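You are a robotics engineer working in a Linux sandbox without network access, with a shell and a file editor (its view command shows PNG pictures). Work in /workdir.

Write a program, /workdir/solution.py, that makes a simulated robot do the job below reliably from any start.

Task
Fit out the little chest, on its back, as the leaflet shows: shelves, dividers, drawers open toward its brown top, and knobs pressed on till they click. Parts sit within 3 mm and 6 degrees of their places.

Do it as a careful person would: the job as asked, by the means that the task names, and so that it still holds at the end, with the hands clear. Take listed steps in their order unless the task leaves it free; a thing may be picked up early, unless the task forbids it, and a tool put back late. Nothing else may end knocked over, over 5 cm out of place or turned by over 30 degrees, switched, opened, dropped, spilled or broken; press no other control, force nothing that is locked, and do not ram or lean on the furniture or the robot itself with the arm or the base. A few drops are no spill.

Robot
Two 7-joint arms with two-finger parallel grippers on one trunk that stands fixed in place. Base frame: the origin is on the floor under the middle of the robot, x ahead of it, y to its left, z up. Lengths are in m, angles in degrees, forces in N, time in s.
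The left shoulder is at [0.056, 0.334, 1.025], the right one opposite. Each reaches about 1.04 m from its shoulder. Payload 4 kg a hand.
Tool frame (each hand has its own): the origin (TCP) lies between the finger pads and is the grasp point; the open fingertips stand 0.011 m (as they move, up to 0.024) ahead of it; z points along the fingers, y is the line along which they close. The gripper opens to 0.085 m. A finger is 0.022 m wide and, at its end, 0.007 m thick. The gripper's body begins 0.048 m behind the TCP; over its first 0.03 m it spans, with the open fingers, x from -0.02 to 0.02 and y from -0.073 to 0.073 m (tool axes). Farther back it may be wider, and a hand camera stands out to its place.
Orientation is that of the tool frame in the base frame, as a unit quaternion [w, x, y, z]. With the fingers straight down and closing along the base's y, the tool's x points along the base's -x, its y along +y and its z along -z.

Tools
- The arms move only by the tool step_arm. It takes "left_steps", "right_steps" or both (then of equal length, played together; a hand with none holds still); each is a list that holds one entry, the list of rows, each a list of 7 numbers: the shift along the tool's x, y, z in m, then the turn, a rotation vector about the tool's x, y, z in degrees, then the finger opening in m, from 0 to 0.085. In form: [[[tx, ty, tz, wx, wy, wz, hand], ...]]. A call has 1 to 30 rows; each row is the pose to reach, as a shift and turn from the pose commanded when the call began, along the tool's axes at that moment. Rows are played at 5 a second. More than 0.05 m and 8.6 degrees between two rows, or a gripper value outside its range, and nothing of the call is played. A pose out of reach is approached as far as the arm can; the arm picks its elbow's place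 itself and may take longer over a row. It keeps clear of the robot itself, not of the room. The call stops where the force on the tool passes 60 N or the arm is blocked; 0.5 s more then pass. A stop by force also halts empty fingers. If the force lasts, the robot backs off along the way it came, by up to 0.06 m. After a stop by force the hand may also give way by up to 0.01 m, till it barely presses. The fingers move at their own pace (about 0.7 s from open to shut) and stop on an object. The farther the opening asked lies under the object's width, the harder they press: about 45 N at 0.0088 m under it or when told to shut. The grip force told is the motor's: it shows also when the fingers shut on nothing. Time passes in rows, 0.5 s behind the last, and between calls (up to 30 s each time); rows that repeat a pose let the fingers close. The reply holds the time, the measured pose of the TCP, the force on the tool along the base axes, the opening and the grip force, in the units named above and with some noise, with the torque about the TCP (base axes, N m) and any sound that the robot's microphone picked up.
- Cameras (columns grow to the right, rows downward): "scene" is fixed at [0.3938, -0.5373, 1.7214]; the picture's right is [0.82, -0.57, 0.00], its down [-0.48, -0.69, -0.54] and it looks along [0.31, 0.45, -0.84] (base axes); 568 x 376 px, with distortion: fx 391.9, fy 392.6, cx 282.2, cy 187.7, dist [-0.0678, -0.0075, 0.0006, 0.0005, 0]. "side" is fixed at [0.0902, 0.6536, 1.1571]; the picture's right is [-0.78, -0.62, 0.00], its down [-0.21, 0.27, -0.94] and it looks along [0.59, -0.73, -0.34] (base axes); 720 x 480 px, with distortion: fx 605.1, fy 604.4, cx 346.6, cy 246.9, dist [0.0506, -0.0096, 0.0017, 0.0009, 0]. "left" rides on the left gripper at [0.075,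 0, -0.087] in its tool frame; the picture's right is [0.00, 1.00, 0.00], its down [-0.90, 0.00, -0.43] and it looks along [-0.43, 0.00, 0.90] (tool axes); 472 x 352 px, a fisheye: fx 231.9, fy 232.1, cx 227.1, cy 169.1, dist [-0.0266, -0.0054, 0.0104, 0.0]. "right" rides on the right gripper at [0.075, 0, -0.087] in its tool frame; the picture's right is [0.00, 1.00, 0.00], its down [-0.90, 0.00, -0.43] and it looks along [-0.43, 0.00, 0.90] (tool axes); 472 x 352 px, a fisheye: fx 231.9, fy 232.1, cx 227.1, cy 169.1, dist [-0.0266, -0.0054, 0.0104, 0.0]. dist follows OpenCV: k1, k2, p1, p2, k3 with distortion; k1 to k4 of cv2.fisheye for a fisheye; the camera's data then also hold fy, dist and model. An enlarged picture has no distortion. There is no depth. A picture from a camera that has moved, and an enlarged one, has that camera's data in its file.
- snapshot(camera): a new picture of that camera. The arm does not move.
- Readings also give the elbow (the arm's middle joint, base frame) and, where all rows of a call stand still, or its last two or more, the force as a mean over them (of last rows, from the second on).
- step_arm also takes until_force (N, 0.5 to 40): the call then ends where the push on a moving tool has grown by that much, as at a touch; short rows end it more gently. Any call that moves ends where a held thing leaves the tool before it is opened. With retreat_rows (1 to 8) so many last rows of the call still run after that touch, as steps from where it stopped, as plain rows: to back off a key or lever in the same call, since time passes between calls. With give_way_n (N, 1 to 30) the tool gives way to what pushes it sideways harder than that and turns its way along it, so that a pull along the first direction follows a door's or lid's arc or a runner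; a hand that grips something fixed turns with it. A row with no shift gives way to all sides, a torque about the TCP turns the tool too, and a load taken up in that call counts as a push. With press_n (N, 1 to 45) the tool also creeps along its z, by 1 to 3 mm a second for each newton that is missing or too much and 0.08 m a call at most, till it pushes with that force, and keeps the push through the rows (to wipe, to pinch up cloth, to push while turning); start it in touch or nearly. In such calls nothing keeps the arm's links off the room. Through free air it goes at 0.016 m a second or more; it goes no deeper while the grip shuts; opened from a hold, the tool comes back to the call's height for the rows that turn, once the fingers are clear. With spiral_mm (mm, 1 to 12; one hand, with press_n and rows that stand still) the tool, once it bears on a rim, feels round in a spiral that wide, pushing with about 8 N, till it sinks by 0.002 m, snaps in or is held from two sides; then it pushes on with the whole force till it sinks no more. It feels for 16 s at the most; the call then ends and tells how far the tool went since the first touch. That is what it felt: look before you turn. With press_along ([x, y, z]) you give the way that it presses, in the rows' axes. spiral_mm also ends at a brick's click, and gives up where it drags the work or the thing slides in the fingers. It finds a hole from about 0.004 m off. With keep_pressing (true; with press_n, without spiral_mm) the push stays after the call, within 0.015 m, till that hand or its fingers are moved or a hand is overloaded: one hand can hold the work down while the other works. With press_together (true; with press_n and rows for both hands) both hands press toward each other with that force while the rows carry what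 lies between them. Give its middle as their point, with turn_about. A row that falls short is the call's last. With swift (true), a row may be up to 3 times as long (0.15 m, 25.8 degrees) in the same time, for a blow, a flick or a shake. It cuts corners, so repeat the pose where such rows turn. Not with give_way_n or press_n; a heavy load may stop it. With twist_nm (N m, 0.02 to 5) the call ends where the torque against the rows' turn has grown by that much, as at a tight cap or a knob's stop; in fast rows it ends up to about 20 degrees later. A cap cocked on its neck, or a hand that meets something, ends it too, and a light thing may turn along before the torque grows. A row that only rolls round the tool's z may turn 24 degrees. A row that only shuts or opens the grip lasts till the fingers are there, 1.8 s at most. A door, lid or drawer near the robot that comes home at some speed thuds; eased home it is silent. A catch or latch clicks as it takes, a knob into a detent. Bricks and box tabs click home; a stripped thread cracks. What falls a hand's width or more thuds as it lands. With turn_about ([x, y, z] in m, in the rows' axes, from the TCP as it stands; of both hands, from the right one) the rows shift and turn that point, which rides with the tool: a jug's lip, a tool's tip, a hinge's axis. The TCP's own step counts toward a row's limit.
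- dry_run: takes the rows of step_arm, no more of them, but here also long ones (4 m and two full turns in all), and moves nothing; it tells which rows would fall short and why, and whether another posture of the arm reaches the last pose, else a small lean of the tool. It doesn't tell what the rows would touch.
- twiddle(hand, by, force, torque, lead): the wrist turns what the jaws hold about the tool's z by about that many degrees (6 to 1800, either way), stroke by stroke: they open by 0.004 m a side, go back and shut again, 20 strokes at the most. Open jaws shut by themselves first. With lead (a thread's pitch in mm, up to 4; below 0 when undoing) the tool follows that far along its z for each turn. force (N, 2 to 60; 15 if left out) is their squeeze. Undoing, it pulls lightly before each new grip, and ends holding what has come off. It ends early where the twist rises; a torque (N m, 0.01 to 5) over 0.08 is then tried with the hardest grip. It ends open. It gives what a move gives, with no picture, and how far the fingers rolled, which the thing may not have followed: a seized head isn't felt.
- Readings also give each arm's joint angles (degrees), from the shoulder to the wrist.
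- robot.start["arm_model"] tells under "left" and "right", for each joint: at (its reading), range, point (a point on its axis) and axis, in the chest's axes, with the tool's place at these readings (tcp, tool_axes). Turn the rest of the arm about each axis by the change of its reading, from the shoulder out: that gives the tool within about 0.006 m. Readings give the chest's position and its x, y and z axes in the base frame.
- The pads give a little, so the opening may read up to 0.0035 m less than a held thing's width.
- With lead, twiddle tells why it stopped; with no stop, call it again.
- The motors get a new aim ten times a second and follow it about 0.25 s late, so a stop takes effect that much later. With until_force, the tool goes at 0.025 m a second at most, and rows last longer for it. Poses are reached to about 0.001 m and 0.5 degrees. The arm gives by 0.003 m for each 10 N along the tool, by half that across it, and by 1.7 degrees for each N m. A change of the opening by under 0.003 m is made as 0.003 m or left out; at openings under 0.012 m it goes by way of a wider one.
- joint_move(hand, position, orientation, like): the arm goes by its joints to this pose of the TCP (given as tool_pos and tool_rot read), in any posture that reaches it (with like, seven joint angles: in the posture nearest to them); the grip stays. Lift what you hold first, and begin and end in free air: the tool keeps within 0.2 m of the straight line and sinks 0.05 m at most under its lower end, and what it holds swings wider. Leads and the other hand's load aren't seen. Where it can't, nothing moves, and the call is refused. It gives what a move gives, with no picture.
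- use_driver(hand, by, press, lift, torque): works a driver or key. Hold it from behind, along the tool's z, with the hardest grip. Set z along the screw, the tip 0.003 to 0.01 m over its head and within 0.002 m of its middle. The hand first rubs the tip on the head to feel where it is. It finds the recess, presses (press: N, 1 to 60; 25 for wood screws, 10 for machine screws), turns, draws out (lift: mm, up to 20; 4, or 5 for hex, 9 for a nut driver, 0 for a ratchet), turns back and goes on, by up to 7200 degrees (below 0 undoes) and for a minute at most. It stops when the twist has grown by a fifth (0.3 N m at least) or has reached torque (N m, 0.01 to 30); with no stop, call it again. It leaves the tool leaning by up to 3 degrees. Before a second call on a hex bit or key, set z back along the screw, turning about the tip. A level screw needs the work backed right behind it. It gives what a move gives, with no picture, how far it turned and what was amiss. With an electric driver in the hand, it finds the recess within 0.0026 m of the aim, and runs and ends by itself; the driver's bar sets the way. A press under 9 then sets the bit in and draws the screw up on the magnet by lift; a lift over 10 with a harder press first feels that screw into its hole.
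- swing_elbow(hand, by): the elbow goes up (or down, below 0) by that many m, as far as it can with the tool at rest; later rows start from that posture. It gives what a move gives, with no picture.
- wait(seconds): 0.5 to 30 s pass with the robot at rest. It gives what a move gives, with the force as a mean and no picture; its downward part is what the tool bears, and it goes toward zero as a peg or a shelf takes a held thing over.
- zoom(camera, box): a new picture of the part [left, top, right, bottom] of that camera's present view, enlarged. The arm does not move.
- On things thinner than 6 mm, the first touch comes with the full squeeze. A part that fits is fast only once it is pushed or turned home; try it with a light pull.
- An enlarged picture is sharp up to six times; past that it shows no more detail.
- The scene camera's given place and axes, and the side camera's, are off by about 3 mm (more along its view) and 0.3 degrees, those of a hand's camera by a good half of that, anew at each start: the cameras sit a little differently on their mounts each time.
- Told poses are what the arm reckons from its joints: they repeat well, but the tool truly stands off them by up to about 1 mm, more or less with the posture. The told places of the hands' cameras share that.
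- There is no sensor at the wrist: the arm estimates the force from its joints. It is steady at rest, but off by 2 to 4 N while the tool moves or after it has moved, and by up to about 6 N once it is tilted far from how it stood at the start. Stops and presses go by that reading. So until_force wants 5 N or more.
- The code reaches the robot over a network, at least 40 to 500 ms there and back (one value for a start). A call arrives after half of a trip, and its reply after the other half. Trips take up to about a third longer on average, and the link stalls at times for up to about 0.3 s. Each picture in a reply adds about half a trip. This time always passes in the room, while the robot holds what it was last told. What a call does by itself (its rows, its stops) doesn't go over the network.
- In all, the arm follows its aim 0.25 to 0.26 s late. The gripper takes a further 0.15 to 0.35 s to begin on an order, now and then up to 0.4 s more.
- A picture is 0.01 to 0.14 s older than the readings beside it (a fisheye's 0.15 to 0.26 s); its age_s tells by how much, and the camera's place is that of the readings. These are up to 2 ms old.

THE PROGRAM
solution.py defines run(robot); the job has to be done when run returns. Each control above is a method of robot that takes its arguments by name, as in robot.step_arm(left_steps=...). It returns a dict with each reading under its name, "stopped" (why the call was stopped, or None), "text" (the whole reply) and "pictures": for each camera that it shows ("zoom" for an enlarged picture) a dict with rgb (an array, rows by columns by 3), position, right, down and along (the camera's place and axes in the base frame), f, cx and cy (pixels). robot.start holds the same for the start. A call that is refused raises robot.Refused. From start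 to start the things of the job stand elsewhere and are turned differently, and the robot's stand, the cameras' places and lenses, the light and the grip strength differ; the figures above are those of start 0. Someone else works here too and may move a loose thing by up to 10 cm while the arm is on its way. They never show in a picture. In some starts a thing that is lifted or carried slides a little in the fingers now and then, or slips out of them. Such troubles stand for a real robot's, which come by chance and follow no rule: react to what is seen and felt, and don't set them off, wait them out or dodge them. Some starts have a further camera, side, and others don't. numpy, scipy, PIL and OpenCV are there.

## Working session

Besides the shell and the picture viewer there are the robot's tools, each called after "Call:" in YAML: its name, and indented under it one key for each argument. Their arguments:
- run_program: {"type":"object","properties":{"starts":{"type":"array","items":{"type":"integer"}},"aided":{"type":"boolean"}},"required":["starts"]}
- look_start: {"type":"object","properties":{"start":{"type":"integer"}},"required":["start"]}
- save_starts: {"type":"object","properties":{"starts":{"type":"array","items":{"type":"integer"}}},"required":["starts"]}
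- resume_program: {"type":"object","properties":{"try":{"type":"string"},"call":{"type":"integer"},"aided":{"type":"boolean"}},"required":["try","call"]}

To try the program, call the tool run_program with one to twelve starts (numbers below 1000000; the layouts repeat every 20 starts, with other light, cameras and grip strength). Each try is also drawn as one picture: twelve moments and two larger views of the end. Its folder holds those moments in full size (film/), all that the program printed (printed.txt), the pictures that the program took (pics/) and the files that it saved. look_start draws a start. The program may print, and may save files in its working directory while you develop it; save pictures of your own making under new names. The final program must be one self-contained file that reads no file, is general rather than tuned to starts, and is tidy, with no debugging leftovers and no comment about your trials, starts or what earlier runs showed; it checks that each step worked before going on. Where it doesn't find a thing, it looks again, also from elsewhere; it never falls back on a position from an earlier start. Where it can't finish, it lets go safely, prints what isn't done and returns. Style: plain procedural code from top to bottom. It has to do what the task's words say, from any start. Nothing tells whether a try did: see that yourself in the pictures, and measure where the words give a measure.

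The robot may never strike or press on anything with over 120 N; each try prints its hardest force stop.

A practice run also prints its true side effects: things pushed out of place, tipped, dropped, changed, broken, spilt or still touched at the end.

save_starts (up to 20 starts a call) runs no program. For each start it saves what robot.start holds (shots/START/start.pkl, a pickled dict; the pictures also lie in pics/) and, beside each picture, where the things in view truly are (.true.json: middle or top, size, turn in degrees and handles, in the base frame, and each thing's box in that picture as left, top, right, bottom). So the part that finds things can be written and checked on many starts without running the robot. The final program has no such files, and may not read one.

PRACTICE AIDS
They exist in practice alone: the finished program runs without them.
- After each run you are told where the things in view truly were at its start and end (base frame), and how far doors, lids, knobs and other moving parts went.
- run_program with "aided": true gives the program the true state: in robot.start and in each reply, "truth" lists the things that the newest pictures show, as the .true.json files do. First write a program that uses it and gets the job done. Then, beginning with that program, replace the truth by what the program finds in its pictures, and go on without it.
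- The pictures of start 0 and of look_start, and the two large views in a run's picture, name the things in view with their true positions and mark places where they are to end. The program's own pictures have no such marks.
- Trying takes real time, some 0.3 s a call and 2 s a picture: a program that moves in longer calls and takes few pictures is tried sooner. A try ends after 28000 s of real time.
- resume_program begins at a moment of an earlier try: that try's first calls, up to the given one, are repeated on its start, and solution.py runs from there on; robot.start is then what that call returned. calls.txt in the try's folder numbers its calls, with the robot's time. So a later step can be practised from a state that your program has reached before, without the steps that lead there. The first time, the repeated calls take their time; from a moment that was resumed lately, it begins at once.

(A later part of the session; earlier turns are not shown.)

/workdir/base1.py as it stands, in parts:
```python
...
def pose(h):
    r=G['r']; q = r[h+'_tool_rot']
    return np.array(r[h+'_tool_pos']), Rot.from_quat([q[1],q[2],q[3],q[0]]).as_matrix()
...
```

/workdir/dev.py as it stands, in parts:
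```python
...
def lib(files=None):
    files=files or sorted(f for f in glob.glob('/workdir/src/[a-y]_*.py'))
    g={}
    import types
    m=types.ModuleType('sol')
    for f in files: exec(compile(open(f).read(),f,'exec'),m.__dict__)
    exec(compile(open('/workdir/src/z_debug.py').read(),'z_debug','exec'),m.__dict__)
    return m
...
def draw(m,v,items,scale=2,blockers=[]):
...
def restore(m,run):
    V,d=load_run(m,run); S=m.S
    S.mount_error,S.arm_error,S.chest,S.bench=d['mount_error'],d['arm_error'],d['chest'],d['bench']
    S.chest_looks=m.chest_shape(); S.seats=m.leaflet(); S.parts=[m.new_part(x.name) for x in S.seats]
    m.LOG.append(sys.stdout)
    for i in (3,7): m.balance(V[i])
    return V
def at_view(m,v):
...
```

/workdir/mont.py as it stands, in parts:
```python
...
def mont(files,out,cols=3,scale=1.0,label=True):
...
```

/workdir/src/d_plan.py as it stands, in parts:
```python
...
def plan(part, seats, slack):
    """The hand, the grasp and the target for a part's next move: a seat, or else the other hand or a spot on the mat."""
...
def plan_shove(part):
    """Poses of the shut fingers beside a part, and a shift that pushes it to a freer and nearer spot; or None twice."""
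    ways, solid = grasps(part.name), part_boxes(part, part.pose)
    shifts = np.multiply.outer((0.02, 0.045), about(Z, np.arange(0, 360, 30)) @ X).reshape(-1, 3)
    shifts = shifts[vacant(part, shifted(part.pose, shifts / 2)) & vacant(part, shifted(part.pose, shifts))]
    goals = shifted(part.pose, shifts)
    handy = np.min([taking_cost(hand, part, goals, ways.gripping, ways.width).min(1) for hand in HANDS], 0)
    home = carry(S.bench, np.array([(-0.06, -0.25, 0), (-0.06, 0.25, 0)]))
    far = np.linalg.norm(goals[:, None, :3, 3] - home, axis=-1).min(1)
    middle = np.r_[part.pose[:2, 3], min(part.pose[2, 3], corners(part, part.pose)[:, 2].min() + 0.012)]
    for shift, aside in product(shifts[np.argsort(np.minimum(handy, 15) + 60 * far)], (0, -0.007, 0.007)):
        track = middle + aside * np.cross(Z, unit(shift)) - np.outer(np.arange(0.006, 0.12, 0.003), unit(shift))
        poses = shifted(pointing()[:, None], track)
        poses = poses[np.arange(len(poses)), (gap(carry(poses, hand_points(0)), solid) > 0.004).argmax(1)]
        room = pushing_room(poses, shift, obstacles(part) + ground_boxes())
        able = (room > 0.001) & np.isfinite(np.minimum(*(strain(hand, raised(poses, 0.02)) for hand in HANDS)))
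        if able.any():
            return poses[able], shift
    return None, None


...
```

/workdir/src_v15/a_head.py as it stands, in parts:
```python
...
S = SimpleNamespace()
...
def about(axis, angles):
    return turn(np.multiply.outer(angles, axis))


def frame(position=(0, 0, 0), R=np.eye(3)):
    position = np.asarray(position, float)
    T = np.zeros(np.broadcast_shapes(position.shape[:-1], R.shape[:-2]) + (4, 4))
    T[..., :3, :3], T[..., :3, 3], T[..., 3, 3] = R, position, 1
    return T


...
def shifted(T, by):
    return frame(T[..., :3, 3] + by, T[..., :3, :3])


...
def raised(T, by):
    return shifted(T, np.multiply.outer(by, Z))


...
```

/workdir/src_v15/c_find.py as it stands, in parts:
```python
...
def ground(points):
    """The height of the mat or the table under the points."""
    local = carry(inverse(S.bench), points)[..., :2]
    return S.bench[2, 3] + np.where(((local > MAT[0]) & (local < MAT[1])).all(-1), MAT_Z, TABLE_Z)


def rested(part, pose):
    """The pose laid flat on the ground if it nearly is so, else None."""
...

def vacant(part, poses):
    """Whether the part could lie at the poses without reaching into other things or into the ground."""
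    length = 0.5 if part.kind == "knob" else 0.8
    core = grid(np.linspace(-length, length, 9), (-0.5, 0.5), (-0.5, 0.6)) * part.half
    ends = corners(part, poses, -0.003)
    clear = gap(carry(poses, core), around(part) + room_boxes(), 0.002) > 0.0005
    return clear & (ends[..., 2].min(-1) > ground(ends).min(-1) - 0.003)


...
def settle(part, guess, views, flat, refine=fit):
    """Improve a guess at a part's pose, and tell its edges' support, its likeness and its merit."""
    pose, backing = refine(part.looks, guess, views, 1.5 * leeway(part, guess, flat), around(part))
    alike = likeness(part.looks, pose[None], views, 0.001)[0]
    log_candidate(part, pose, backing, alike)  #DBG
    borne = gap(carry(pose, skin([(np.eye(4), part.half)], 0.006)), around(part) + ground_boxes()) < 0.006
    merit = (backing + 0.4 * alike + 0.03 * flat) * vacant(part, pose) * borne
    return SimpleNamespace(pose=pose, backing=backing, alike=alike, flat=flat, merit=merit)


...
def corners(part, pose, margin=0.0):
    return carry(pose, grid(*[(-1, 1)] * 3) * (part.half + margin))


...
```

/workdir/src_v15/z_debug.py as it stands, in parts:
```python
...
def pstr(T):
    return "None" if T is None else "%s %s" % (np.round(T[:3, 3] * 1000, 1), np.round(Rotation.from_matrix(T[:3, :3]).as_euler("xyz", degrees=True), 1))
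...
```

```bash
cd /workdir && cat src/a_head.py
```

```text
"""Fit out the little chest as its leaflet shows: shelves, dividers, drawers, knobs.

Poses are 4 x 4 matrices in the base frame, lengths are in m, angles in degrees.
The chest's frame lies in the middle of its rim, x toward the brown top, z up.
A part's frame lies in its middle, z up as it sits in the chest; a drawer is open toward its +y.
"""
from functools import lru_cache
from itertools import product
from types import SimpleNamespace

import cv2
import numpy as np
from scipy.optimize import least_squares
from scipy.spatial.transform import Rotation

X, Y, Z = np.eye(3)
HANDS = ("left", "right")

# The arms and hands.
UPPER_ARM, FOREARM, WRIST, STRETCH = 0.4208, 0.3144, 0.3095, 0.718
FULL_OPEN = 0.085
DOWN = np.diag([-1.0, 1.0, -1.0])

# The chest (half sizes) and the surfaces under it, from its rim.
INNER, OUTER, GROOVE_END, GROOVE, DEPTH, SLOT = (0.0705, 0.081), (0.0815, 0.092), 0.086, 0.0034, 0.050, 0.006
MAT_Z, TABLE_Z = -0.0615, -0.0705
MAT = ((-0.162, -0.42), (0.17, 0.42))
BENCH = ((-0.19, -0.60), (0.35, 0.50))
NOMINAL_RIM, RACK, ROOM_WALL = 0.83, 0.010, -0.615

# The parts, and the leaflet's steps: kind, colour, size, place in the chest.
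PLATE, WALL, PEG_RADIUS, PEG_HEIGHT = 0.0102, 0.004, 0.003, 0.008
HEAD_RADIUS, HEAD_HEIGHT, DOME, STEM_RADIUS = 0.009, 0.009, 0.0024, 0.0073
SHELF, DIVIDER, KNOB = (0.169, 0.006, 0.050), (0.042, 0.006, 0.056), (0.018, 0.018, 0.018)
RACKS = {"shelf": (0.197, 0.081, RACK), "divider": (0.060, 0.120, RACK)}
SHELF_PLACES = [(0.0245, 0.0), (-0.0245, 0.0)]
DIVIDER_PLACES = [(0.049, -0.028), (0.049, 0.028), (0.0, 0.0)]
DRAWER_DEPTH, DRAWER_HEIGHT, DRAWER_SEAT, KNOB_SEAT = 0.0415, 0.060, -0.0194, 0.0393
DRAWERS = [("red", 0.0485, (0.049, 0.056)), ("yellow", 0.0485, (0.049, 0.0)), ("blue", 0.0485, (0.049, -0.056)),
           ("green", 0.0765, (0.0, 0.042)), ("pink", 0.0765, (0.0, -0.042)), ("purple", 0.1587, (-0.049, 0.0))]

S = SimpleNamespace()


# ---------------------------------------------------------------- geometry

def unit(v):
    return v / np.maximum(np.linalg.norm(v, axis=-1, keepdims=True), 1e-12)


def dot(a, b):
    return (a * b).sum(-1)


def turn(vector):
    """Rotation matrices for rotation vectors in degrees."""
    vector = np.asarray(vector, float)
    return Rotation.from_rotvec(vector.reshape(-1, 3), degrees=True).as_matrix().reshape(vector.shape + (3,))


def turn_of(R):
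    """Rotation vectors in degrees for rotation matrices."""
    return Rotation.from_matrix(R.reshape(-1, 3, 3)).as_rotvec(degrees=True).reshape(R.shape[:-1])


def about(axis, angles):
    return turn(np.multiply.outer(angles, axis))


def frame(position=(0, 0, 0), R=np.eye(3)):
    position = np.asarray(position, float)
    T = np.zeros(np.broadcast_shapes(position.shape[:-1], R.shape[:-2]) + (4, 4))
    T[..., :3, :3], T[..., :3, 3], T[..., 3, 3] = R, position, 1
    return T


def inverse(T):
    R = np.swapaxes(T[..., :3, :3], -1, -2)
    return frame(-(R @ T[..., :3, 3:])[..., 0], R)


def carry(T, points):
    """Points given in the frame T, in the frame that T is given in."""
    return points @ np.swapaxes(T[..., :3, :3], -1, -2) + T[..., None, :3, 3]


def shifted(T, by):
    return frame(T[..., :3, 3] + by, T[..., :3, :3])


def level(T):
    """The pose with the tilt taken out."""
    return frame(T[:3, 3], about(Z, np.degrees(np.arctan2(T[1, 0], T[0, 0]))))


def raised(T, by):
    return shifted(T, np.multiply.outer(by, Z))


def withdrawn(T, by):
    """Tool poses moved up as steeply as they can be without a shift along the fingers' closing."""
    return shifted(T, by * unit(Z - T[..., :3, 1] * T[..., 2:3, 1]))


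def turned(T, vector, centre):
    R = turn(vector)
    return frame(centre + (R @ (T[..., :3, 3] - centre)[..., None])[..., 0], R @ T[..., :3, :3])


def apart(A, B):
    """Distance and angle between poses."""
    trace = (A[..., :3, :3] * B[..., :3, :3]).sum((-1, -2))
    return np.linalg.norm(A[..., :3, 3] - B[..., :3, 3], axis=-1), np.degrees(np.arccos(np.clip((trace - 1) / 2, -1, 1)))


def between(A, B, share):
    share = np.asarray(share, float)[..., None]
    R = turn(share * turn_of(B[:3, :3] @ A[:3, :3].T)) @ A[:3, :3]
    return frame(A[:3, 3] + share * (B[:3, 3] - A[:3, 3]), R)


def grid(*ranges):
    return np.stack(np.meshgrid(*ranges, indexing="ij"), -1).reshape(-1, len(ranges))


def box(low, high, T=np.eye(4)):
    """A box as its pose and half sizes."""
    low, high = np.array(low, float), np.array(high, float)
    return T @ frame((low + high) / 2), np.abs(high - low) / 2


def skin(boxes, spacing, faces=1):
    """Points on the surface of boxes, or only on their edges, where two faces meet."""
    points = []
    for T, half in boxes:
        inside = grid(*[np.linspace(-h, h, int(np.ceil(2 * h / spacing)) + 1) for h in half])
        points.append(carry(T, inside[(np.abs(inside) > half - 1e-9).sum(1) >= faces]))
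    return np.concatenate(points)


def gap(points, boxes, most=0.05):
    """The least distance of each cloud of points (..., n, 3) from the boxes, negative inside."""
    least = np.full(points.shape[:-2], most)
    if not points.size:
        return least
    low, high = points.min(-2), points.max(-2)
    for T, half in boxes:
        reach = np.abs(T[:3, :3]) @ half + most
        near = ((low < T[:3, 3] + reach) & (high > T[:3, 3] - reach)).all(-1)
        if near.any():
            out = np.abs((points[near] - T[:3, 3]) @ T[:3, :3]) - half
            distance = np.sqrt((np.maximum(out, 0) ** 2).sum(-1)) + np.minimum(out.max(-1), 0)
            least[near] = np.minimum(least[near], distance.min(-1))
    return least


def free_share(eye, points, boxes, grow=0.0):
    """The share of the way from the eye to each point that lies before the first box."""
    share = np.ones(points.shape[:-1])
    for T, half in boxes:
        start, ray = (eye - T[:3, 3]) @ T[:3, :3], (points - eye) @ T[:3, :3]
        ray = np.where(np.abs(ray) < 1e-9, 1e-9, ray)
        a, b = (-half - grow - start) / ray, (half + grow - start) / ray
        enter, leave = np.minimum(a, b).max(-1), np.maximum(a, b).min(-1)
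        share = np.where((enter < leave) & (enter > 0), np.minimum(share, enter), share)
    return share


def hidden(eye, points, boxes, grow=0.0):
    return free_share(eye, points, boxes, grow) < 0.99


# ---------------------------------------------------------------- what stands in the way

def fingertip(opening):
    """How far the fingertips stand ahead of the TCP."""
    return np.sqrt(0.05715 ** 2 - (opening / 2 - 0.0054) ** 2) - 0.0325


def finger_boxes(opening):
    tip, inner = fingertip(opening), opening / 2
    return [box((-0.011, side * inner, tip - 0.038), (0.011, side * (inner + thick), tip - short))
            for side in (-1, 1) for thick, short in ((0.0075, 0), (0.014, 0.014))]


def body_boxes(opening):
    tip, inner = fingertip(opening), opening / 2
    boxes = [box((-0.02, -0.04, -0.08), (0.02, 0.04, -0.048)),
             box((-0.04, -0.042, -0.16), (0.04, 0.042, -0.08)),
             box((-0.057, -0.02, -0.122), (-0.04, 0.02, -0.082)),
             box((0.04, -0.047, -0.166), (0.08, 0.047, -0.136))]
    for side in (-1, 1):
        boxes.append(box((-0.02, side * (inner + 0.002), tip - 0.058), (0.02, side * min(inner + 0.033, 0.073), tip - 0.038)))
        boxes.append(box((-0.02, side * 0.005, -0.08), (0.02, side * min(inner + 0.058, 0.073), tip - 0.058)))
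    return boxes


def hand_at(pose, opening):
    return [(pose @ T, half) for T, half in finger_boxes(opening) + body_boxes(opening)]


@lru_cache(None)
def hand_points(opening):
    """Points on the hand, its camera and the wrist, in the tool's frame."""
    camera = box((0.066, -0.016, -0.116), (0.099, 0.016, -0.08))
    wrist = box((-0.04, -0.04, -0.35), (0.04, 0.04, -0.19))
    return np.concatenate([skin(finger_boxes(opening), 0.012), skin(body_boxes(opening) + [camera], 0.04),
                           skin([wrist], 0.08)])


def chest_boxes(T):
    """The chest's walls, back, brown top and feet, and the battens that hold it."""
    boxes = [box((-OUTER[0], -OUTER[1], MAT_Z), (OUTER[0], OUTER[1], -DEPTH), T),
             box((OUTER[0], -0.098, MAT_Z), (OUTER[0] + 0.007, 0.098, 0.002), T),
             box((-0.096, -0.052, MAT_Z), (0.102, 0.052, MAT_Z + 0.012), T),
             box((-0.05, -0.106, MAT_Z), (0.05, 0.106, MAT_Z + 0.012), T)]
    for side in (-1, 1):
        boxes.append(box((side * INNER[0], -OUTER[1], MAT_Z), (side * OUTER[0], OUTER[1], 0), T))
        boxes.append(box((-OUTER[0], side * INNER[1], MAT_Z), (OUTER[0], side * OUTER[1], 0), T))
        boxes.append(box((-0.104, side * 0.06, MAT_Z), (-OUTER[0], side * 0.084, -0.004), T))
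    return boxes


def ground_boxes():
    return [box(MAT[0] + (TABLE_Z,), MAT[1] + (MAT_Z,), S.bench), box((-0.18, -0.62, -0.2), (0.6, 1.0, TABLE_Z), S.bench)]


def room_boxes():
    """The leaflet, the oven, the crockery and the wall round the bench."""
    easel = S.bench @ frame((0.183, 0, TABLE_Z), about(Y, 33))
    return [box((0, -0.12, 0), (0.15, 0.345, 0.32), easel),
            box((0.33, -0.48, TABLE_Z), (0.7, -0.11, 0.19), S.bench),
            box((0.23, 0.335, TABLE_Z), (0.7, 0.9, 0.03), S.bench),
            box((-1.0, -0.9, -0.8), (1.0, ROOM_WALL, 1.0), S.bench)]


def part_boxes(part, pose):
    boxes = [(pose, part.half)]
    if part.kind == "knob":
        boxes = [(pose @ frame(R=R), part.half * (1, 0.42, 1)) for R in about(Z, np.arange(0, 180, 45))]
    if part.kind == "drawer":
        top = part.half[2]
        boxes.append(box((-PEG_RADIUS, -PEG_RADIUS, top), (PEG_RADIUS, PEG_RADIUS, top + PEG_HEIGHT), pose))
    return boxes


def rack_boxes():
    return [(rack.pose @ T, half) for rack in S.racks.values() for T, half in rack.bars]


def loose_boxes(but=None):
    held = [load.part for load in S.load.values() if load]
    return [b for part in S.parts if part.pose is not None and part is not but and not any(part is h for h in held)
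            for b in part_boxes(part, part.pose)]


def obstacles(but=None):
    """Everything that stands on the bench, without the bench itself."""
    if S.chest is None:
        return []
    return chest_boxes(S.chest) + room_boxes() + rack_boxes() + loose_boxes(but)


# ---------------------------------------------------------------- the arms

def posture(hand, T):
    """The arm's stretch and angles at tool poses, with the elbow up."""
    arm = T[..., :3, 3] - WRIST * T[..., :3, 2] - S.shoulder[hand]
    stretch = np.linalg.norm(arm, axis=-1)
    elbow = np.arccos(np.clip((stretch ** 2 - UPPER_ARM ** 2 - FOREARM ** 2) / (2 * UPPER_ARM * FOREARM), -1, 1))
    pitch = np.arccos(arm[..., 2] / stretch) - np.arctan2(FOREARM * np.sin(elbow), UPPER_ARM + FOREARM * np.cos(elbow))
    ahead = unit(arm * (1, 1, 0))
    forearm, across = ahead * np.sin(pitch + elbow)[..., None] + Z * np.cos(pitch + elbow)[..., None], np.cross(Z, ahead)
    x, y, z = np.moveaxis(T[..., :3, :3], -1, 0)
    twist, bend = np.arctan2(dot(across, z), dot(np.cross(across, forearm), z)), np.arccos(np.clip(dot(forearm, z), -1, 1))
    roll = np.arctan2(dot(forearm, y), dot(forearm, x))
    angles = np.degrees(np.stack([np.arctan2(arm[..., 1], arm[..., 0]), pitch, 0 * pitch, elbow, twist, bend, -roll], -1))
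    return SimpleNamespace(stretch=stretch, angles=angles, twist=angles[..., 4], bend=angles[..., 5], roll=np.degrees(roll),
                           elbow_y=S.shoulder[hand][1] + UPPER_ARM * np.sin(pitch) * ahead[..., 1])


def swept(hand, start, goal):
    """The tool's poses while the joints go evenly from one pose to another."""
    first, last = posture(hand, np.array([start, goal])).angles
    poses = frame(S.shoulder[hand])
    axes, lengths = (Z, Y, Z, Y, Z, Y, Z), (0, UPPER_ARM, 0, FOREARM, 0, WRIST, 0)
    for angles, axis, length in zip(np.linspace(first, last, 25).T, axes, lengths):
        poses = poses @ frame(R=about(axis, angles)) @ frame(length * Z)
    return poses @ frame(R=about(Z, 180))


def strain(hand, T):
    """How awkward tool poses are for the arm; infinite where it can't take them."""
    arm = posture(hand, T)
    lean = np.degrees(np.arccos(np.clip(-T[..., 2, 2], -1, 1)))
    wall = ROOM_WALL + (0 if S.bench is None else S.bench[1, 3])
    possible = ((arm.stretch > 0.3) & (arm.stretch < STRETCH) & (arm.bend > 22) & (arm.bend < 111) & (arm.elbow_y > wall + 0.09)
                & (np.abs(arm.twist) < 100) & (np.abs(arm.roll) < 152) & (lean < 72))
    cost = (lean / 35) ** 2 + 0.3 * (arm.roll / 150) ** 2 + (arm.roll / 150) ** 4
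    cost += np.maximum(arm.stretch - 0.69, 0) * 20 + np.maximum(40 - arm.bend, 0) / 20
    return np.where(possible, cost, np.inf)


def within_reach(hand, poses):
    """The poses, with the tool leaning outward where the arm is too short for them."""
    for _ in range(4):
        excess = np.maximum(posture(hand, poses).stretch - STRETCH - 0.002, 0)
        axis = unit(np.cross(poses[..., :3, 2], poses[..., :3, 3] - S.shoulder[hand]))
        poses = turned(poses, axis * np.degrees(excess / WRIST)[..., None], poses[..., :3, 3])
    return poses


def tool(hand):
    w, x, y, z = S.reading[hand + "_tool_rot"]
    return frame(S.arm_error[hand] + S.reading[hand + "_tool_pos"], Rotation.from_quat([x, y, z, w]).as_matrix())


def straight(start, goal, step=0.04, swing=7.5):
    distance, angle = apart(start, goal)
    count = int(max(distance / step, angle / swing)) + 1
    return list(between(start, goal, np.arange(1, count + 1) / count))


def along(poses):
    """Rows that lead through the poses."""
    return [row for start, goal in zip(poses, poses[1:]) for row in straight(start, goal)]


def heed(reply):
    """Keep a move's readings, after the fingers have shut if a load slipped out; True if the move was stopped."""
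    S.clicked |= any(sound in reply["text"] for sound in ("snap", "click"))
    S.reading = S.robot.wait(seconds=1) if "left the tool" in (reply["stopped"] or "") else reply
    log_reply(reply)  #DBG
    return bool(reply["stopped"])


def play(hand, poses, opening=None, touching=False, **options):
    """Move the tool through the poses; False if the arm was stopped on the way."""
    if opening is not None:
        S.opening[hand] = float(np.clip(opening, 0, FULL_OPEN))
    for first in range(0, len(poses), 30):
        steps = inverse(S.aim[hand]) @ np.array(poses[first:first + 30])
        rows = np.c_[steps[:, :3, 3], turn_of(steps[:, :3, :3]), np.full(len(steps), S.opening[hand])]
        stopped = heed(S.robot.step_arm(**{hand + "_steps": [rows.tolist()]}, **options))
        aim = poses[first:first + 30][-1]
        if not stopped and not touching and apart(aim, tool(hand))[0] > 0.0013:
            S.reading = S.robot.wait(seconds=0.5)
            CALLS[0] += 1  #DBG
        distance, angle = apart(aim, tool(hand))
        log_move(hand, aim, len(rows), touching, options)  #DBG
        if stopped:
            S.aim[hand] = tool(hand)
            return False
        if touching:
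            S.aim[hand] = aim
        else:
            S.aim[hand] = between(aim, tool(hand), 0.35 if distance < 0.0016 and angle < 0.8 else 1.0)
            if distance > 0.01 or angle > 5:
                return False
    return True


def move(hand, goal, opening=None, step=0.04, rest=0, **options):
    """Move the tool in a straight line and stay there for some rows."""
    return play(hand, straight(S.aim[hand], goal, step) + [goal] * rest, opening, **options)


def grip(hand, opening, touching=True):
    """Set the fingers' opening and tell the width that they reached."""
    play(hand, [S.aim[hand]], opening, touching)
    return S.reading[hand + "_grip_width"]


def route(hand, goal, opening):
    """Poses over the tool and over the goal, just high enough for the swing between them to clear everything."""
    start, load = S.aim[hand], S.load[hand]
    points = hand_points(opening)
    if load:
        points = np.concatenate([points, carry(load.hold, skin([(np.eye(4), load.part.half)], 0.02))])
    boxes = obstacles() + (ground_boxes() if S.chest is not None else [])
    best = -np.inf, None
    for height in min(start[2, 3], goal[2, 3]) + np.arange(0, 0.22, 0.015):
        ends = within_reach(hand, np.array([raised(pose, max(height - pose[2, 3], 0)) for pose in (start, goal)]))
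        room = gap(carry(swept(hand, *ends), points), boxes).min()
        if room > best[0] + 0.002:
            best = room, ends
        if room > 0.02:
            break
    return best[1]


def swing(hand, goal):
    """Go to a pose by the joints, with the elbow up; False if the arm didn't get there."""
    x, y, z, w = Rotation.from_matrix(goal[:3, :3]).as_quat()
    like = posture(hand, goal).angles * ((-1, 1, 1, 1, 1, 1, 1) if hand == "left" else (1, 1, -1, 1, -1, 1, -1))
    try:
        stopped = heed(S.robot.joint_move(hand=hand, position=(goal[:3, 3] - S.arm_error[hand]).tolist(),
                                          orientation=[w, x, y, z], like=like.tolist()))
    except S.robot.Refused:
        log("REFUSED", sys.exc_info()[1])  #DBG
        return play(hand, along(swept(hand, S.aim[hand], goal)))
    log_move(hand, goal, 0, False, {"joint": 1})  #DBG
    S.aim[hand] = tool(hand) if stopped else goal
    return not stopped


def cross(hand, goal, opening, rest=1):
    """Take the tool up, across and down to a pose; False if it didn't get there."""
    start = S.aim[hand]
    first, last = route(hand, goal, max(opening, S.opening[hand]))
    if (first[2, 3] > start[2, 3] or opening != S.opening[hand]) and not play(hand, straight(start, first), opening):
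        return False
    return swing(hand, last) and move(hand, goal, rest=rest)


def other(hand):
    return HANDS[hand == "left"]


def side_of(hand):
    return 1 if hand == "left" else -1


def rest_pose(hand):
    """Where a hand is out of the other's way all over the bench."""
    return frame((0.33, side_of(hand) * 0.4, 0.97), about(Z, side_of(hand) * -60) @ DOWN)


def watch_pose(hand):
    """Where a hand's camera sees, between its open fingers, what the other hand does at the chest."""
    place = S.chest[:3, 3] + (-0.17, side_of(hand) * 0.31, 0.18)
    sight = unit(S.chest[:3, 3] + 0.03 * Z - place)
    y = unit(np.cross(Z, sight))
    z = about(y, 40) @ sight
    return frame(place, np.c_[np.cross(y, z), y, z])


def stand_by(hand, station):
    if apart(S.aim[hand], station)[0] > 0.02:
        cross(hand, station, FULL_OPEN, 0)


def make_room(hand, goal):
    """Send the other arm to its own side if it is near the way."""
    side = -side_of(hand)
    own, theirs = (side * np.r_[poses[:, 1, 3], poses[:, 1, 3] - WRIST * poses[:, 1, 2]]
                   for poses in (np.array([S.aim[hand], goal]), S.aim[other(hand)][None]))
    if theirs.min() - own.max() < 0.23:
        near = S.chest is not None and own.max() < side * S.chest[1, 3] + 0.08
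        stand_by(other(hand), (watch_pose if near else rest_pose)(other(hand)))


def travel(hand, goal, opening=None):
    """Take the tool to a pose in free air, with the other arm out of the way; False if it didn't get there."""
    make_room(hand, goal)
    for _ in range(2):
        if cross(hand, goal, S.opening[hand] if opening is None else opening):
            return True
        if S.load[hand] and not holding(hand):
            break
    return False


def holding(hand):
    """Whether the fingers still have their load between them."""
    return S.load[hand] is not None and S.reading[hand + "_grip_width"] > 0.002


def wake(robot):
    S.robot, S.reading = robot, robot.start
    S.arm_error = {hand: np.zeros(3) for hand in HANDS}
    S.aim = {hand: tool(hand) for hand in HANDS}
    S.opening = {hand: FULL_OPEN for hand in HANDS}
    S.load = {hand: None for hand in HANDS}
    trunk = np.array(robot.start["chest position"])
    S.shoulder = {hand: trunk + robot.start["arm_model"][hand]["point"][1] for hand in HANDS}
    S.lens = {hand: robot.start["pictures"][hand] for hand in HANDS}
    S.mount = {hand: inverse(tool(hand)) @ told_camera(S.lens[hand]) for hand in HANDS}
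    S.mount_error = {hand: np.eye(4) for hand in HANDS}
    S.gain = {hand: np.ones(3) for hand in HANDS}
    S.chest, S.bench, S.parts, S.racks, S.clicked, S.rounds = None, None, [], {}, False, 0


# ---------------------------------------------------------------- taking pictures

def told_camera(picture):
    u, _, v = np.linalg.svd(np.array([picture["right"], picture["down"], picture["along"]]).T)
    return frame(picture["position"], u @ v)


def picture(hand, points):
    """An enlarged picture from a hand's camera that takes in the points."""
    lens = S.lens[hand]
    local = carry(inverse(tool(hand) @ S.mount[hand]), np.asarray(points))
    radius = np.maximum(np.hypot(local[:, 0], local[:, 1]), 1e-9)
    pixels = local[:, :2] * (lens["f"] * np.arctan2(radius, local[:, 2]) / radius)[:, None] + (lens["cx"], lens["cy"])
    rows, columns = lens["rgb"].shape[:2]
    limit = 0.72 * lens["f"]
    least = max(lens["cx"] - limit, 0), 0
    most = min(lens["cx"] + limit, columns - 1), min(lens["cy"] + 0.62 * lens["f"], rows - 1)
    low = np.clip(pixels.min(0), least, np.subtract(most, 60))
    high = np.clip(pixels.max(0), low + 60, most)
    shot = S.robot.zoom(camera=hand, box=[int(v) for v in (*low, *high)])["pictures"]["zoom"]
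    view = SimpleNamespace(hand=hand, rgb=np.asarray(shot["rgb"]), told=told_camera(shot), f=shot["f"],
                           centre=np.array([shot["cx"], shot["cy"]]), opening=S.reading[hand + "_grip_width"],
                           fix=np.eye(4), maps={})
    view.known_edges, view.known_faces = np.zeros((2, *view.rgb.shape[:2]), np.float32)
    log_view(view)  #DBG
    return view


def ball(centre, radius):
    return np.asarray(centre) + radius * unit(grid(*[(-1.0, 0.0, 1.0)] * 3))


def lookout(hands, point, distance, toward, roll):
    """A hand and its pose from which the camera sees the point from about one of the directions given."""
    angles = grid(np.arange(0, 360, 15), np.arange(-40, 61, 10), (-30, -15, 0, 15, 30))
    R = about(Z, angles[:, 0]) @ DOWN @ about(X, angles[:, 2]) @ about(Y, angles[:, 1])
    boxes = obstacles() + (ground_boxes() if S.chest is not None else [])
    best = None
    for hand in hands:
        sight = R @ S.mount[hand][:3, :3] @ unit(np.array([0, -0.25, 1]))
        poses = frame(point - distance * sight - R @ S.mount[hand][:3, 3], R)
        wrist = posture(hand, poses).roll
        effort = np.maximum(np.abs(wrist - posture(hand, S.aim[hand]).roll) / 200, apart(poses, S.aim[hand])[0])
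        askew = np.degrees(np.arccos(np.clip(-sight @ unit(np.atleast_2d(toward)).T, -1, 1))).min(1)
        cost = 0.3 * strain(hand, poses) + 1.5 * effort + (askew / 14) ** 2
        if roll is not None:
            cost += ((wrist - roll) / 25) ** 2
        order = np.argsort(cost)[:120]
        eyes = (poses[order] @ S.mount[hand])[:, :3, 3]
        walls = [b for b in boxes if gap(point[None], [b]) > 0.025]
        cost = cost[order] + 4 * np.array([hidden(eye, point, walls) for eye in eyes])
        cost[gap(carry(poses[order], hand_points(FULL_OPEN)), boxes) < 0.025] = np.inf
        if np.isfinite(cost.min()) and (best is None or cost.min() < best[0]):
            best = cost.min(), hand, poses[order[cost.argmin()]]
    return best and best[1:]


def look(hands, point, radius, distance, toward=Z, roll=None):
    """Go and take a picture of the point's surroundings; None if no hand can."""
    for scale in (1.0, 1.3, 1.7):
        found = lookout([hand for hand in hands if not S.load[hand]], point, distance * scale, toward, roll)
        if found:
            travel(*found, FULL_OPEN)
            return picture(found[0], ball(point, radius))
    return None
```

View /workdir/end_023.png

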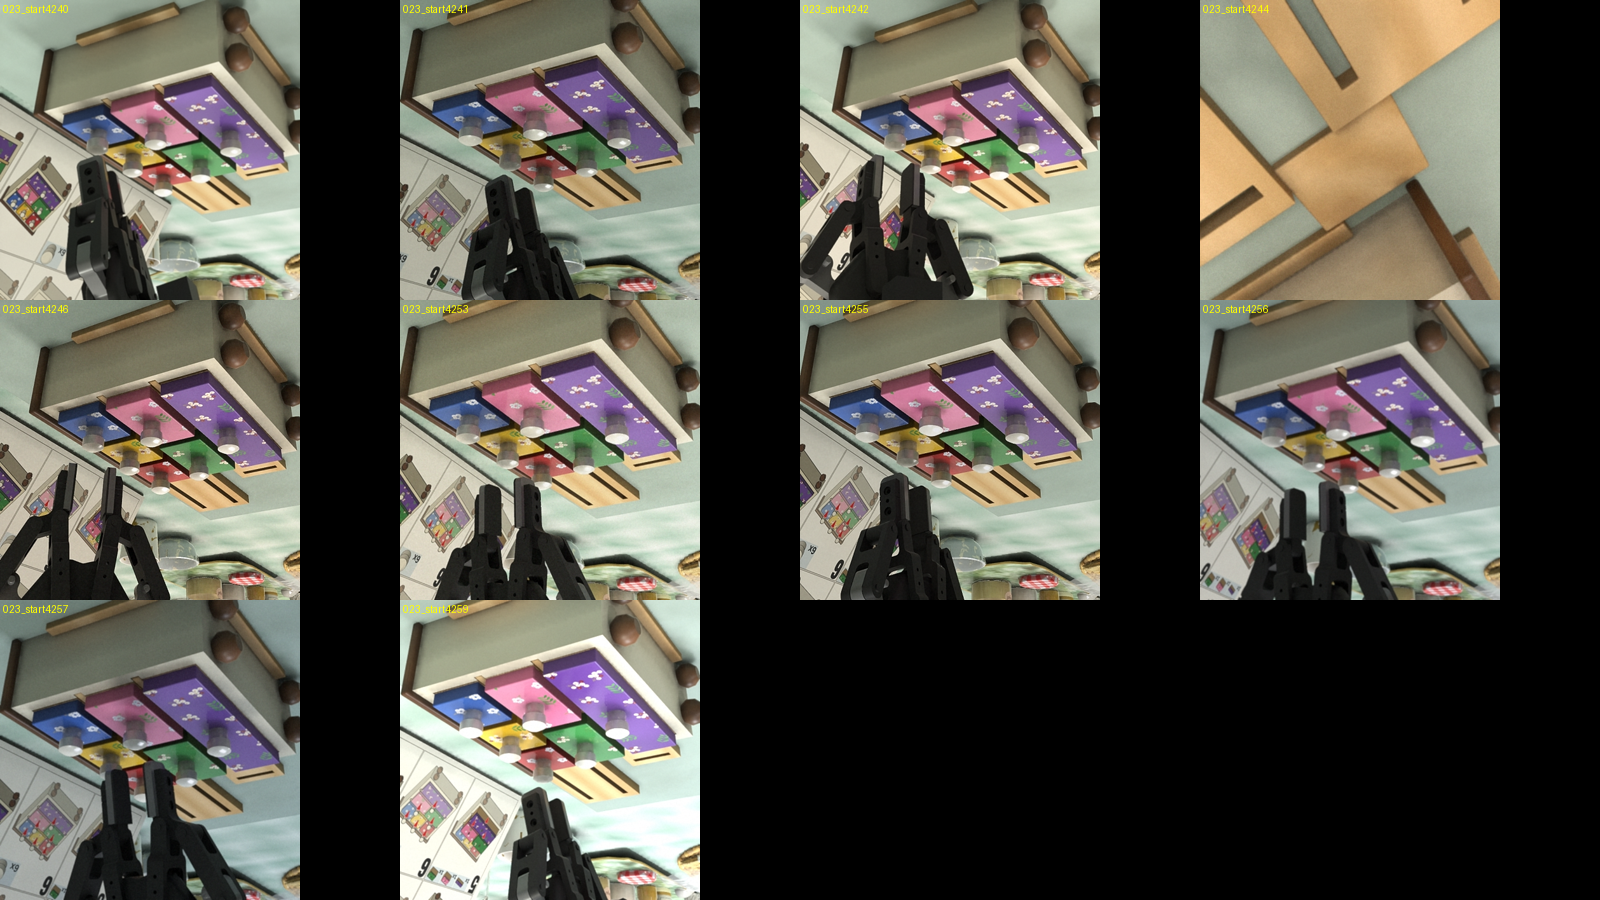

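```bash
cd /workdir && cat > nook2.py <<'EOF'
from dev import *
m=lib(); S=m.S; V=restore(m,'025_start4244')
v=V[-1]; at_view(m,v); part=S.parts[2]
print(m.pstr(S.chest), m.pstr(part.pose), part.racked)
for n,r in S.racks.items(): print(n,m.pstr(r.pose))
flat=m.rested(part,part.pose); print('flat',m.pstr(flat))
print('vacant', m.vacant(part,part.pose), flat is not None and m.vacant(part,flat))
seats=[s for s in S.seats if s.name=='divider' and s.part is None]
for name,p in (('est',part.pose),('flat',flat),('true',m.frame((.748,.124,.772),part.pose[:3,:3]))):
    part.pose=p
    shifts = np.multiply.outer((0.02, 0.045), m.about(m.Z, np.arange(0, 360, 30)) @ m.X).reshape(-1, 3)
    print(name, m.vacant(part,m.shifted(p,shifts)).astype(int), m.plan_shove(part)[1], m.plan(part,seats,m.TIGHT) is not None)
im=[draw(m,V[i],[(part.looks,V[-1].parts[2][1])],1.3) for i in (-1,-2)]
mont(im,'v/a.png',2)
EOF
python3 nook2.py; grep -n "hunt\|rack" runs/025_start4244/log.txt | cut -c1-200 | head
```

```text
[680.4  -0.7 830.9] [  0.    0.  179.9] [748.  122.  769.4] [-89.6  -0.1  89.2] False
shelf [791.  244.8 774.4] [ 0.2 -0.  89.9]
divider [690.5 189.5 774.4] [ 0.  -0.  -0.1]
flat None
vacant False False
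est [1 0 0 1 0 0 0 0 0 0 0 1 1 0 0 0 0 0 0 0 0 0 0 0] None False
34:[ 33  343.1 c  1.8]    rack backing 0.75 (0.52 -0.53 0.50 | 0.04 0.00 0.03)
35:[ 33  343.1 c  1.8]    rack backing 0.80 (0.11 0.62 0.34 | -0.00 0.00 -0.06)
48:[ 42  386.6 c 77.1]    rack backing 0.81 (0.01 -0.10 0.02 | 0.13 -0.03 -0.16)
49:[ 42  386.6 c 77.2]    rack backing 0.85 (0.05 -0.35 0.83 | 0.02 -0.00 -0.08)
51:[ 42  386.6 c 87.0] hunt 0.100 [0.7204, 0.1193, 0.8009] False v11 divider [748.6 123.2 771.7] [-89.9  -0.   90. ] [(0.19, 0.04), (0.26, 0.07), (0.09, 0.03), (0.06, 0.01), (0.12, -0.03), (0.17, -0.0Traceback (most recent call last):
  File "/workdir/nook2.py", line 12, in <module>
    print(name, m.vacant(part,m.shifted(p,shifts)).astype(int), m.plan_shove(part)[1], m.plan(part,seats,m.TIGHT) is not None)
                              ~~~~~~~~~^^^^^^^^^^
  File "/workdir/src/a_head.py", line 88, in shifted
    return frame(T[..., :3, 3] + by, T[..., :3, :3])
                 ~^^^^^^^^^^^^
TypeError: 'NoneType' object is not subscriptable
```

```bash
cd /workdir && cat > nook2.py <<'EOF'
from dev import *
m=lib(); S=m.S; V=restore(m,'025_start4244')
v=V[-1]; at_view(m,v); part=S.parts[2]
print(m.pstr(S.chest), m.pstr(part.pose), part.racked)
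for n,r in S.racks.items(): print(n,m.pstr(r.pose))
seats=[s for s in S.seats if s.name=='divider' and s.part is None]
est=part.pose; hunted=V[14].parts[2][1]
true=m.frame((.748,.124,.7724),hunted[:3,:3])
for name,p in (('est',est),('hunt',hunted),('true',true),('up',m.raised(est,.003))):
    part.pose=p
    shifts = np.multiply.outer((0.02, 0.045), m.about(m.Z, np.arange(0, 360, 30)) @ m.X).reshape(-1, 3)
    print(name,m.pstr(p), m.vacant(part,m.shifted(p,shifts)).astype(int), m.plan_shove(part)[1], m.plan(part,seats,m.TIGHT) is not None)
im=[draw(m,V[-1],[(part.looks,p)],1.6) for p in (est,true)]
mont(im,'v/a.png',2)
EOF
python3 nook2.py
```

```text
[680.4  -0.7 830.9] [  0.    0.  179.9] [748.  122.  769.4] [-89.6  -0.1  89.2] False
shelf [791.  244.8 774.4] [ 0.2 -0.  89.9]
divider [690.5 189.5 774.4] [ 0.  -0.  -0.1]
est [748.  122.  769.4] [-89.6  -0.1  89.2] [1 0 0 1 0 0 0 0 0 0 0 1 1 0 0 0 0 0 0 0 0 0 0 0] None False
hunt [748.6 123.2 771.7] [-89.9  -0.   90. ] [1 0 0 1 0 0 0 0 0 0 0 1 1 0 0 1 0 0 0 0 0 0 0 1] [0.02 0.   0.  ] False
true [748.  124.  772.4] [-89.9  -0.   90. ] [1 0 0 0 0 0 0 0 0 0 0 1 1 0 0 0 0 0 0 0 0 0 0 1] [0.02 0.   0.  ] False
up [748.  122.  772.4] [-89.6  -0.1  89.2] [1 0 0 1 0 0 0 0 0 0 0 1 1 0 0 0 0 0 0 0 0 0 0 0] [0.02 0.   0.  ] False
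```

View /workdir/v/a.png

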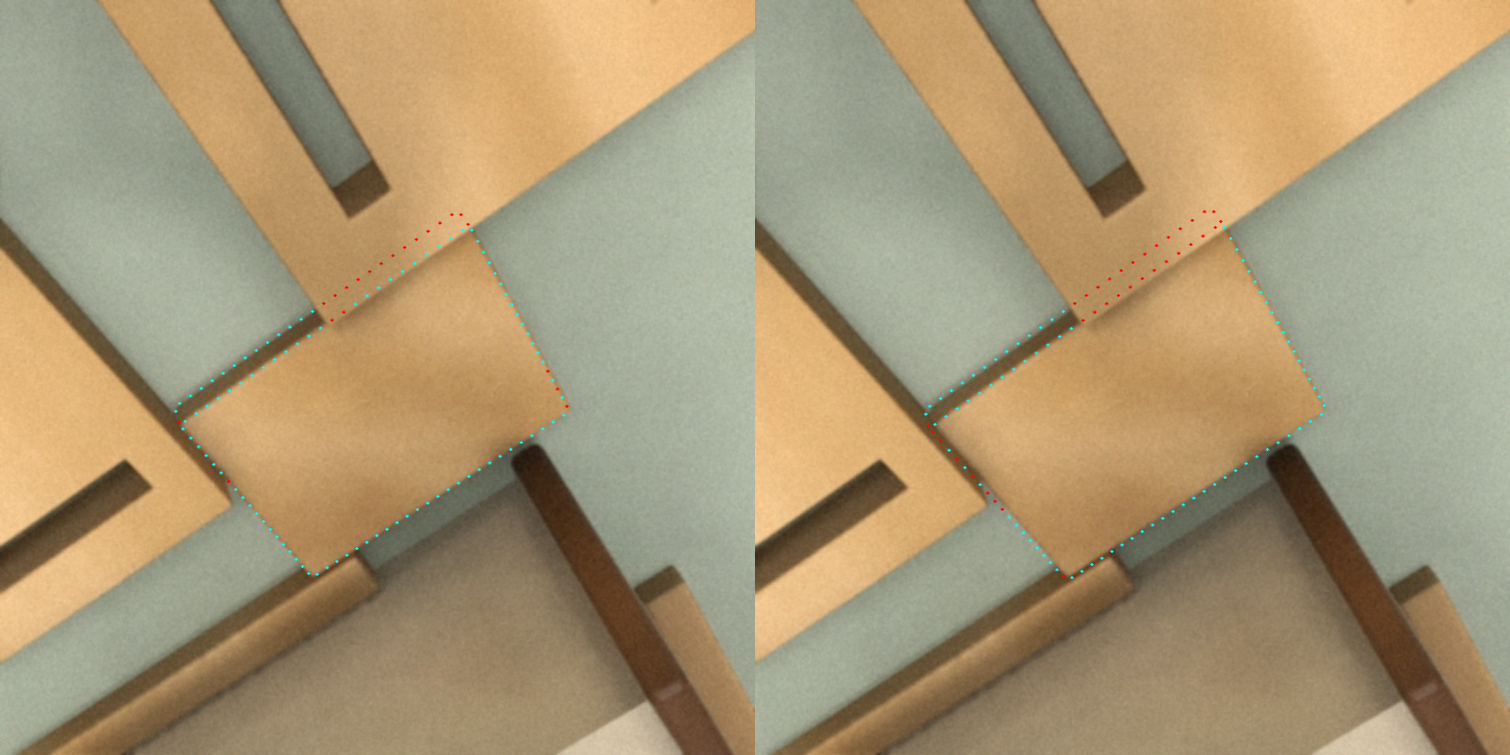

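```bash
cd /workdir && cat ed.py && python3 - <<'EOF'
import re
p='/workdir/src/c_find.py'; s=open(p).read()
old='''    merit = (backing + 0.4 * alike + 0.03 * flat) * vacant(part, pose) * borne
'''
new='''    merit = (backing + 0.4 * alike + 0.03 * flat - 50 * max(sunk(part, pose) - 0.0012, 0)) * vacant(part, pose) * borne
'''
assert old in s; s=s.replace(old,new)
old='''def vacant(part, poses):'''
new='''def sunk(part, pose):
    """How far the part would reach into the ground at the pose."""
    if part.kind == "knob":
        return 0.0
    ends = corners(part, pose)
    return ground(ends).min() - ends[:, 2].min()


def vacant(part, poses):'''
assert old in s; s=s.replace(old,new)
open(p,'w').write(s)
p='/workdir/src/d_plan.py'; s=open(p).read()
old='''    middle = np.r_[part.pose[:2, 3], min(part.pose[2, 3], corners(part, part.pose)[:, 2].min() + 0.012)]
'''
new='''    middle = np.r_[part.pose[:2, 3], min(part.pose[2, 3], corners(part, part.pose)[:, 2].min() + 0.012)]
    middle[2] += max(sunk(part, part.pose), 0)
'''
assert old in s; s=s.replace(old,new)
open(p,'w').write(s)
EOF
cat regress.py; cat hunttest.py | head -60
```

```text
def sub(p, *pairs):
    p='/workdir/src/'+p if '/' not in p else p
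    s=open(p).read()
    for a,b in pairs:
        assert s.count(a)==1,(p,a,s.count(a))
        s=s.replace(a,b)
    open(p,'w').write(s)
def redef(p, name, text):
    """replace a top-level def"""
    import re
    p='/workdir/src/'+p; s=open(p).read()
    i=s.index('\ndef %s('%name)+1
    m=re.search(r'\n\n\n(?=\S)',s[i:]); j=i+m.start()+1 if m else len(s)
    text=text.strip('\n')
    s=s[:i]+(text+'\n'+s[j:] if text else s[j+2:])
    open(p,'w').write(s)
from dev import *
import os,re
m=lib(); S=m.S
def hunts(run):
    last=None
    for l in open(f'runs/{run}/log.txt').read().split('\n'):
        x=re.search(r'\. view (\d+)',l)
        if x: last=int(x.group(1))
        x=re.search(r'\] hunt ([\d.]+) (\[.*?\]) \w+ (?:v\d+ )?(\w+) (None|\[.*?\])',l)
        if x: yield last-2,float(x.group(1)),np.array(eval(x.group(2))),x.group(3),None if x.group(4)=='None' else np.array(x.group(4)[1:-1].split(),float)
for run in sys.argv[1:]:
  V=restore(m,run); m.LOG[:]=[open(os.devnull,'w')]; out=[]
  for first,reach,spot,name,was in hunts(run):
    if reach==.13 and was is None: continue
    at_view(m,V[first]); C=[p for p in S.parts if p.name==name and not p.placed]
    part=min(C,key=lambda p: 0 if p.pose is None else np.linalg.norm(p.pose[:3,3]-spot)); m.set_racked(part,False); part.pose=None
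    views=[m.aligned(v,m.loose_boxes()) for v in V[first:first+3]]
    m.CAND.clear(); pose=m.pick_out(part,views,spot,reach+np.linalg.norm(part.half))
    now=None if pose is None else pose[:3,3]*1000
    same=(was is None and now is None) or (was is not None and now is not None and np.linalg.norm(was-now)<2.5)
    out.append('=' if same else f'\n   {first} {name} {reach} was {was} now {None if now is None else np.round(now,1)} ')
    for v in views: v.maps={}; v.known_edges*=0; v.known_faces=v.known_faces*0
  print(run,''.join(out),flush=True)
from dev import *
import os,re
m=lib()
def hunts(run):
    L=open(f'runs/{run}/log.txt').read().split('\n'); last=None
    for l in L:
        x=re.search(r'\. view (\d+)',l)
        if x: last=int(x.group(1))
        x=re.search(r'\] hunt ([\d.]+) (\[.*?\]) \w+ (?:v\d+ )?(\w+)',l)
        if x: yield last-2,float(x.group(1)),np.array(eval(x.group(2))),x.group(3)
def case(run,V,first,reach,spot,name,verbose=False):
    S=m.S; m.LOG[:]=[sys.stdout if verbose else open(os.devnull,'w')]
    at_view(m,V[first]); 
    C=[p for p in S.parts if p.name==name and not p.placed]
    part=min(C,key=lambda p: 0 if p.pose is None else np.linalg.norm(p.pose[:3,3]-spot)); m.set_racked(part,False); part.pose=None
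    views=[m.aligned(v,m.loose_boxes()) for v in V[first:first+3]]
    m.CAND.clear(); t=time.process_time()
    pose=m.pick_out(part,views,spot,reach+np.linalg.norm(part.half))
    best=sorted(m.CAND,key=lambda c:-c[2])
    other=[c for c in best if pose is None or m.apart(c[1],pose)[0]>.008]
    own=[c for c in best if pose is not None and np.allclose(c[1],pose)]
    print(run[-5:],first,name,reach,m.pstr(pose),own and '%.2f/%.2f'%own[0][2:],'next',other and '%.2f/%.2f'%other[0][2:],'n_near',len(best)-len(other),'%.0fs'%(time.process_time()-t),flush=True)
    show_pose=pose if pose is not None else best[0][1] if best else None
    ims=[]
    for v in views:
        im=draw(m,v,[(part.looks,show_pose)] if show_pose is not None else [],1.3,m.around(part)); cv2.putText(im,f'{run[-3:]} {v.n} {name} {"" if pose is not None else "NONE"}',(5,20),0,.6,(0,0,255),2); ims.append(im)
        v.maps={}; v.known_edges*=0; v.known_faces=v.known_faces*0
    return ims
if __name__=='__main__':
    ims=[]
    for a in sys.argv[1:]:
        run,*sel=a.split(':'); V=restore(m,run); H=list(hunts(run))
        if sel: H=[h for h in H if h[0] in map(int,sel[0].split(','))]
        for h in H: ims+=case(run,V,*h,verbose=bool(os.environ.get('VB')))[int(os.environ.get('A',0)):int(os.environ.get('B',3))]
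    mont(ims,'v/a.png',3)
```

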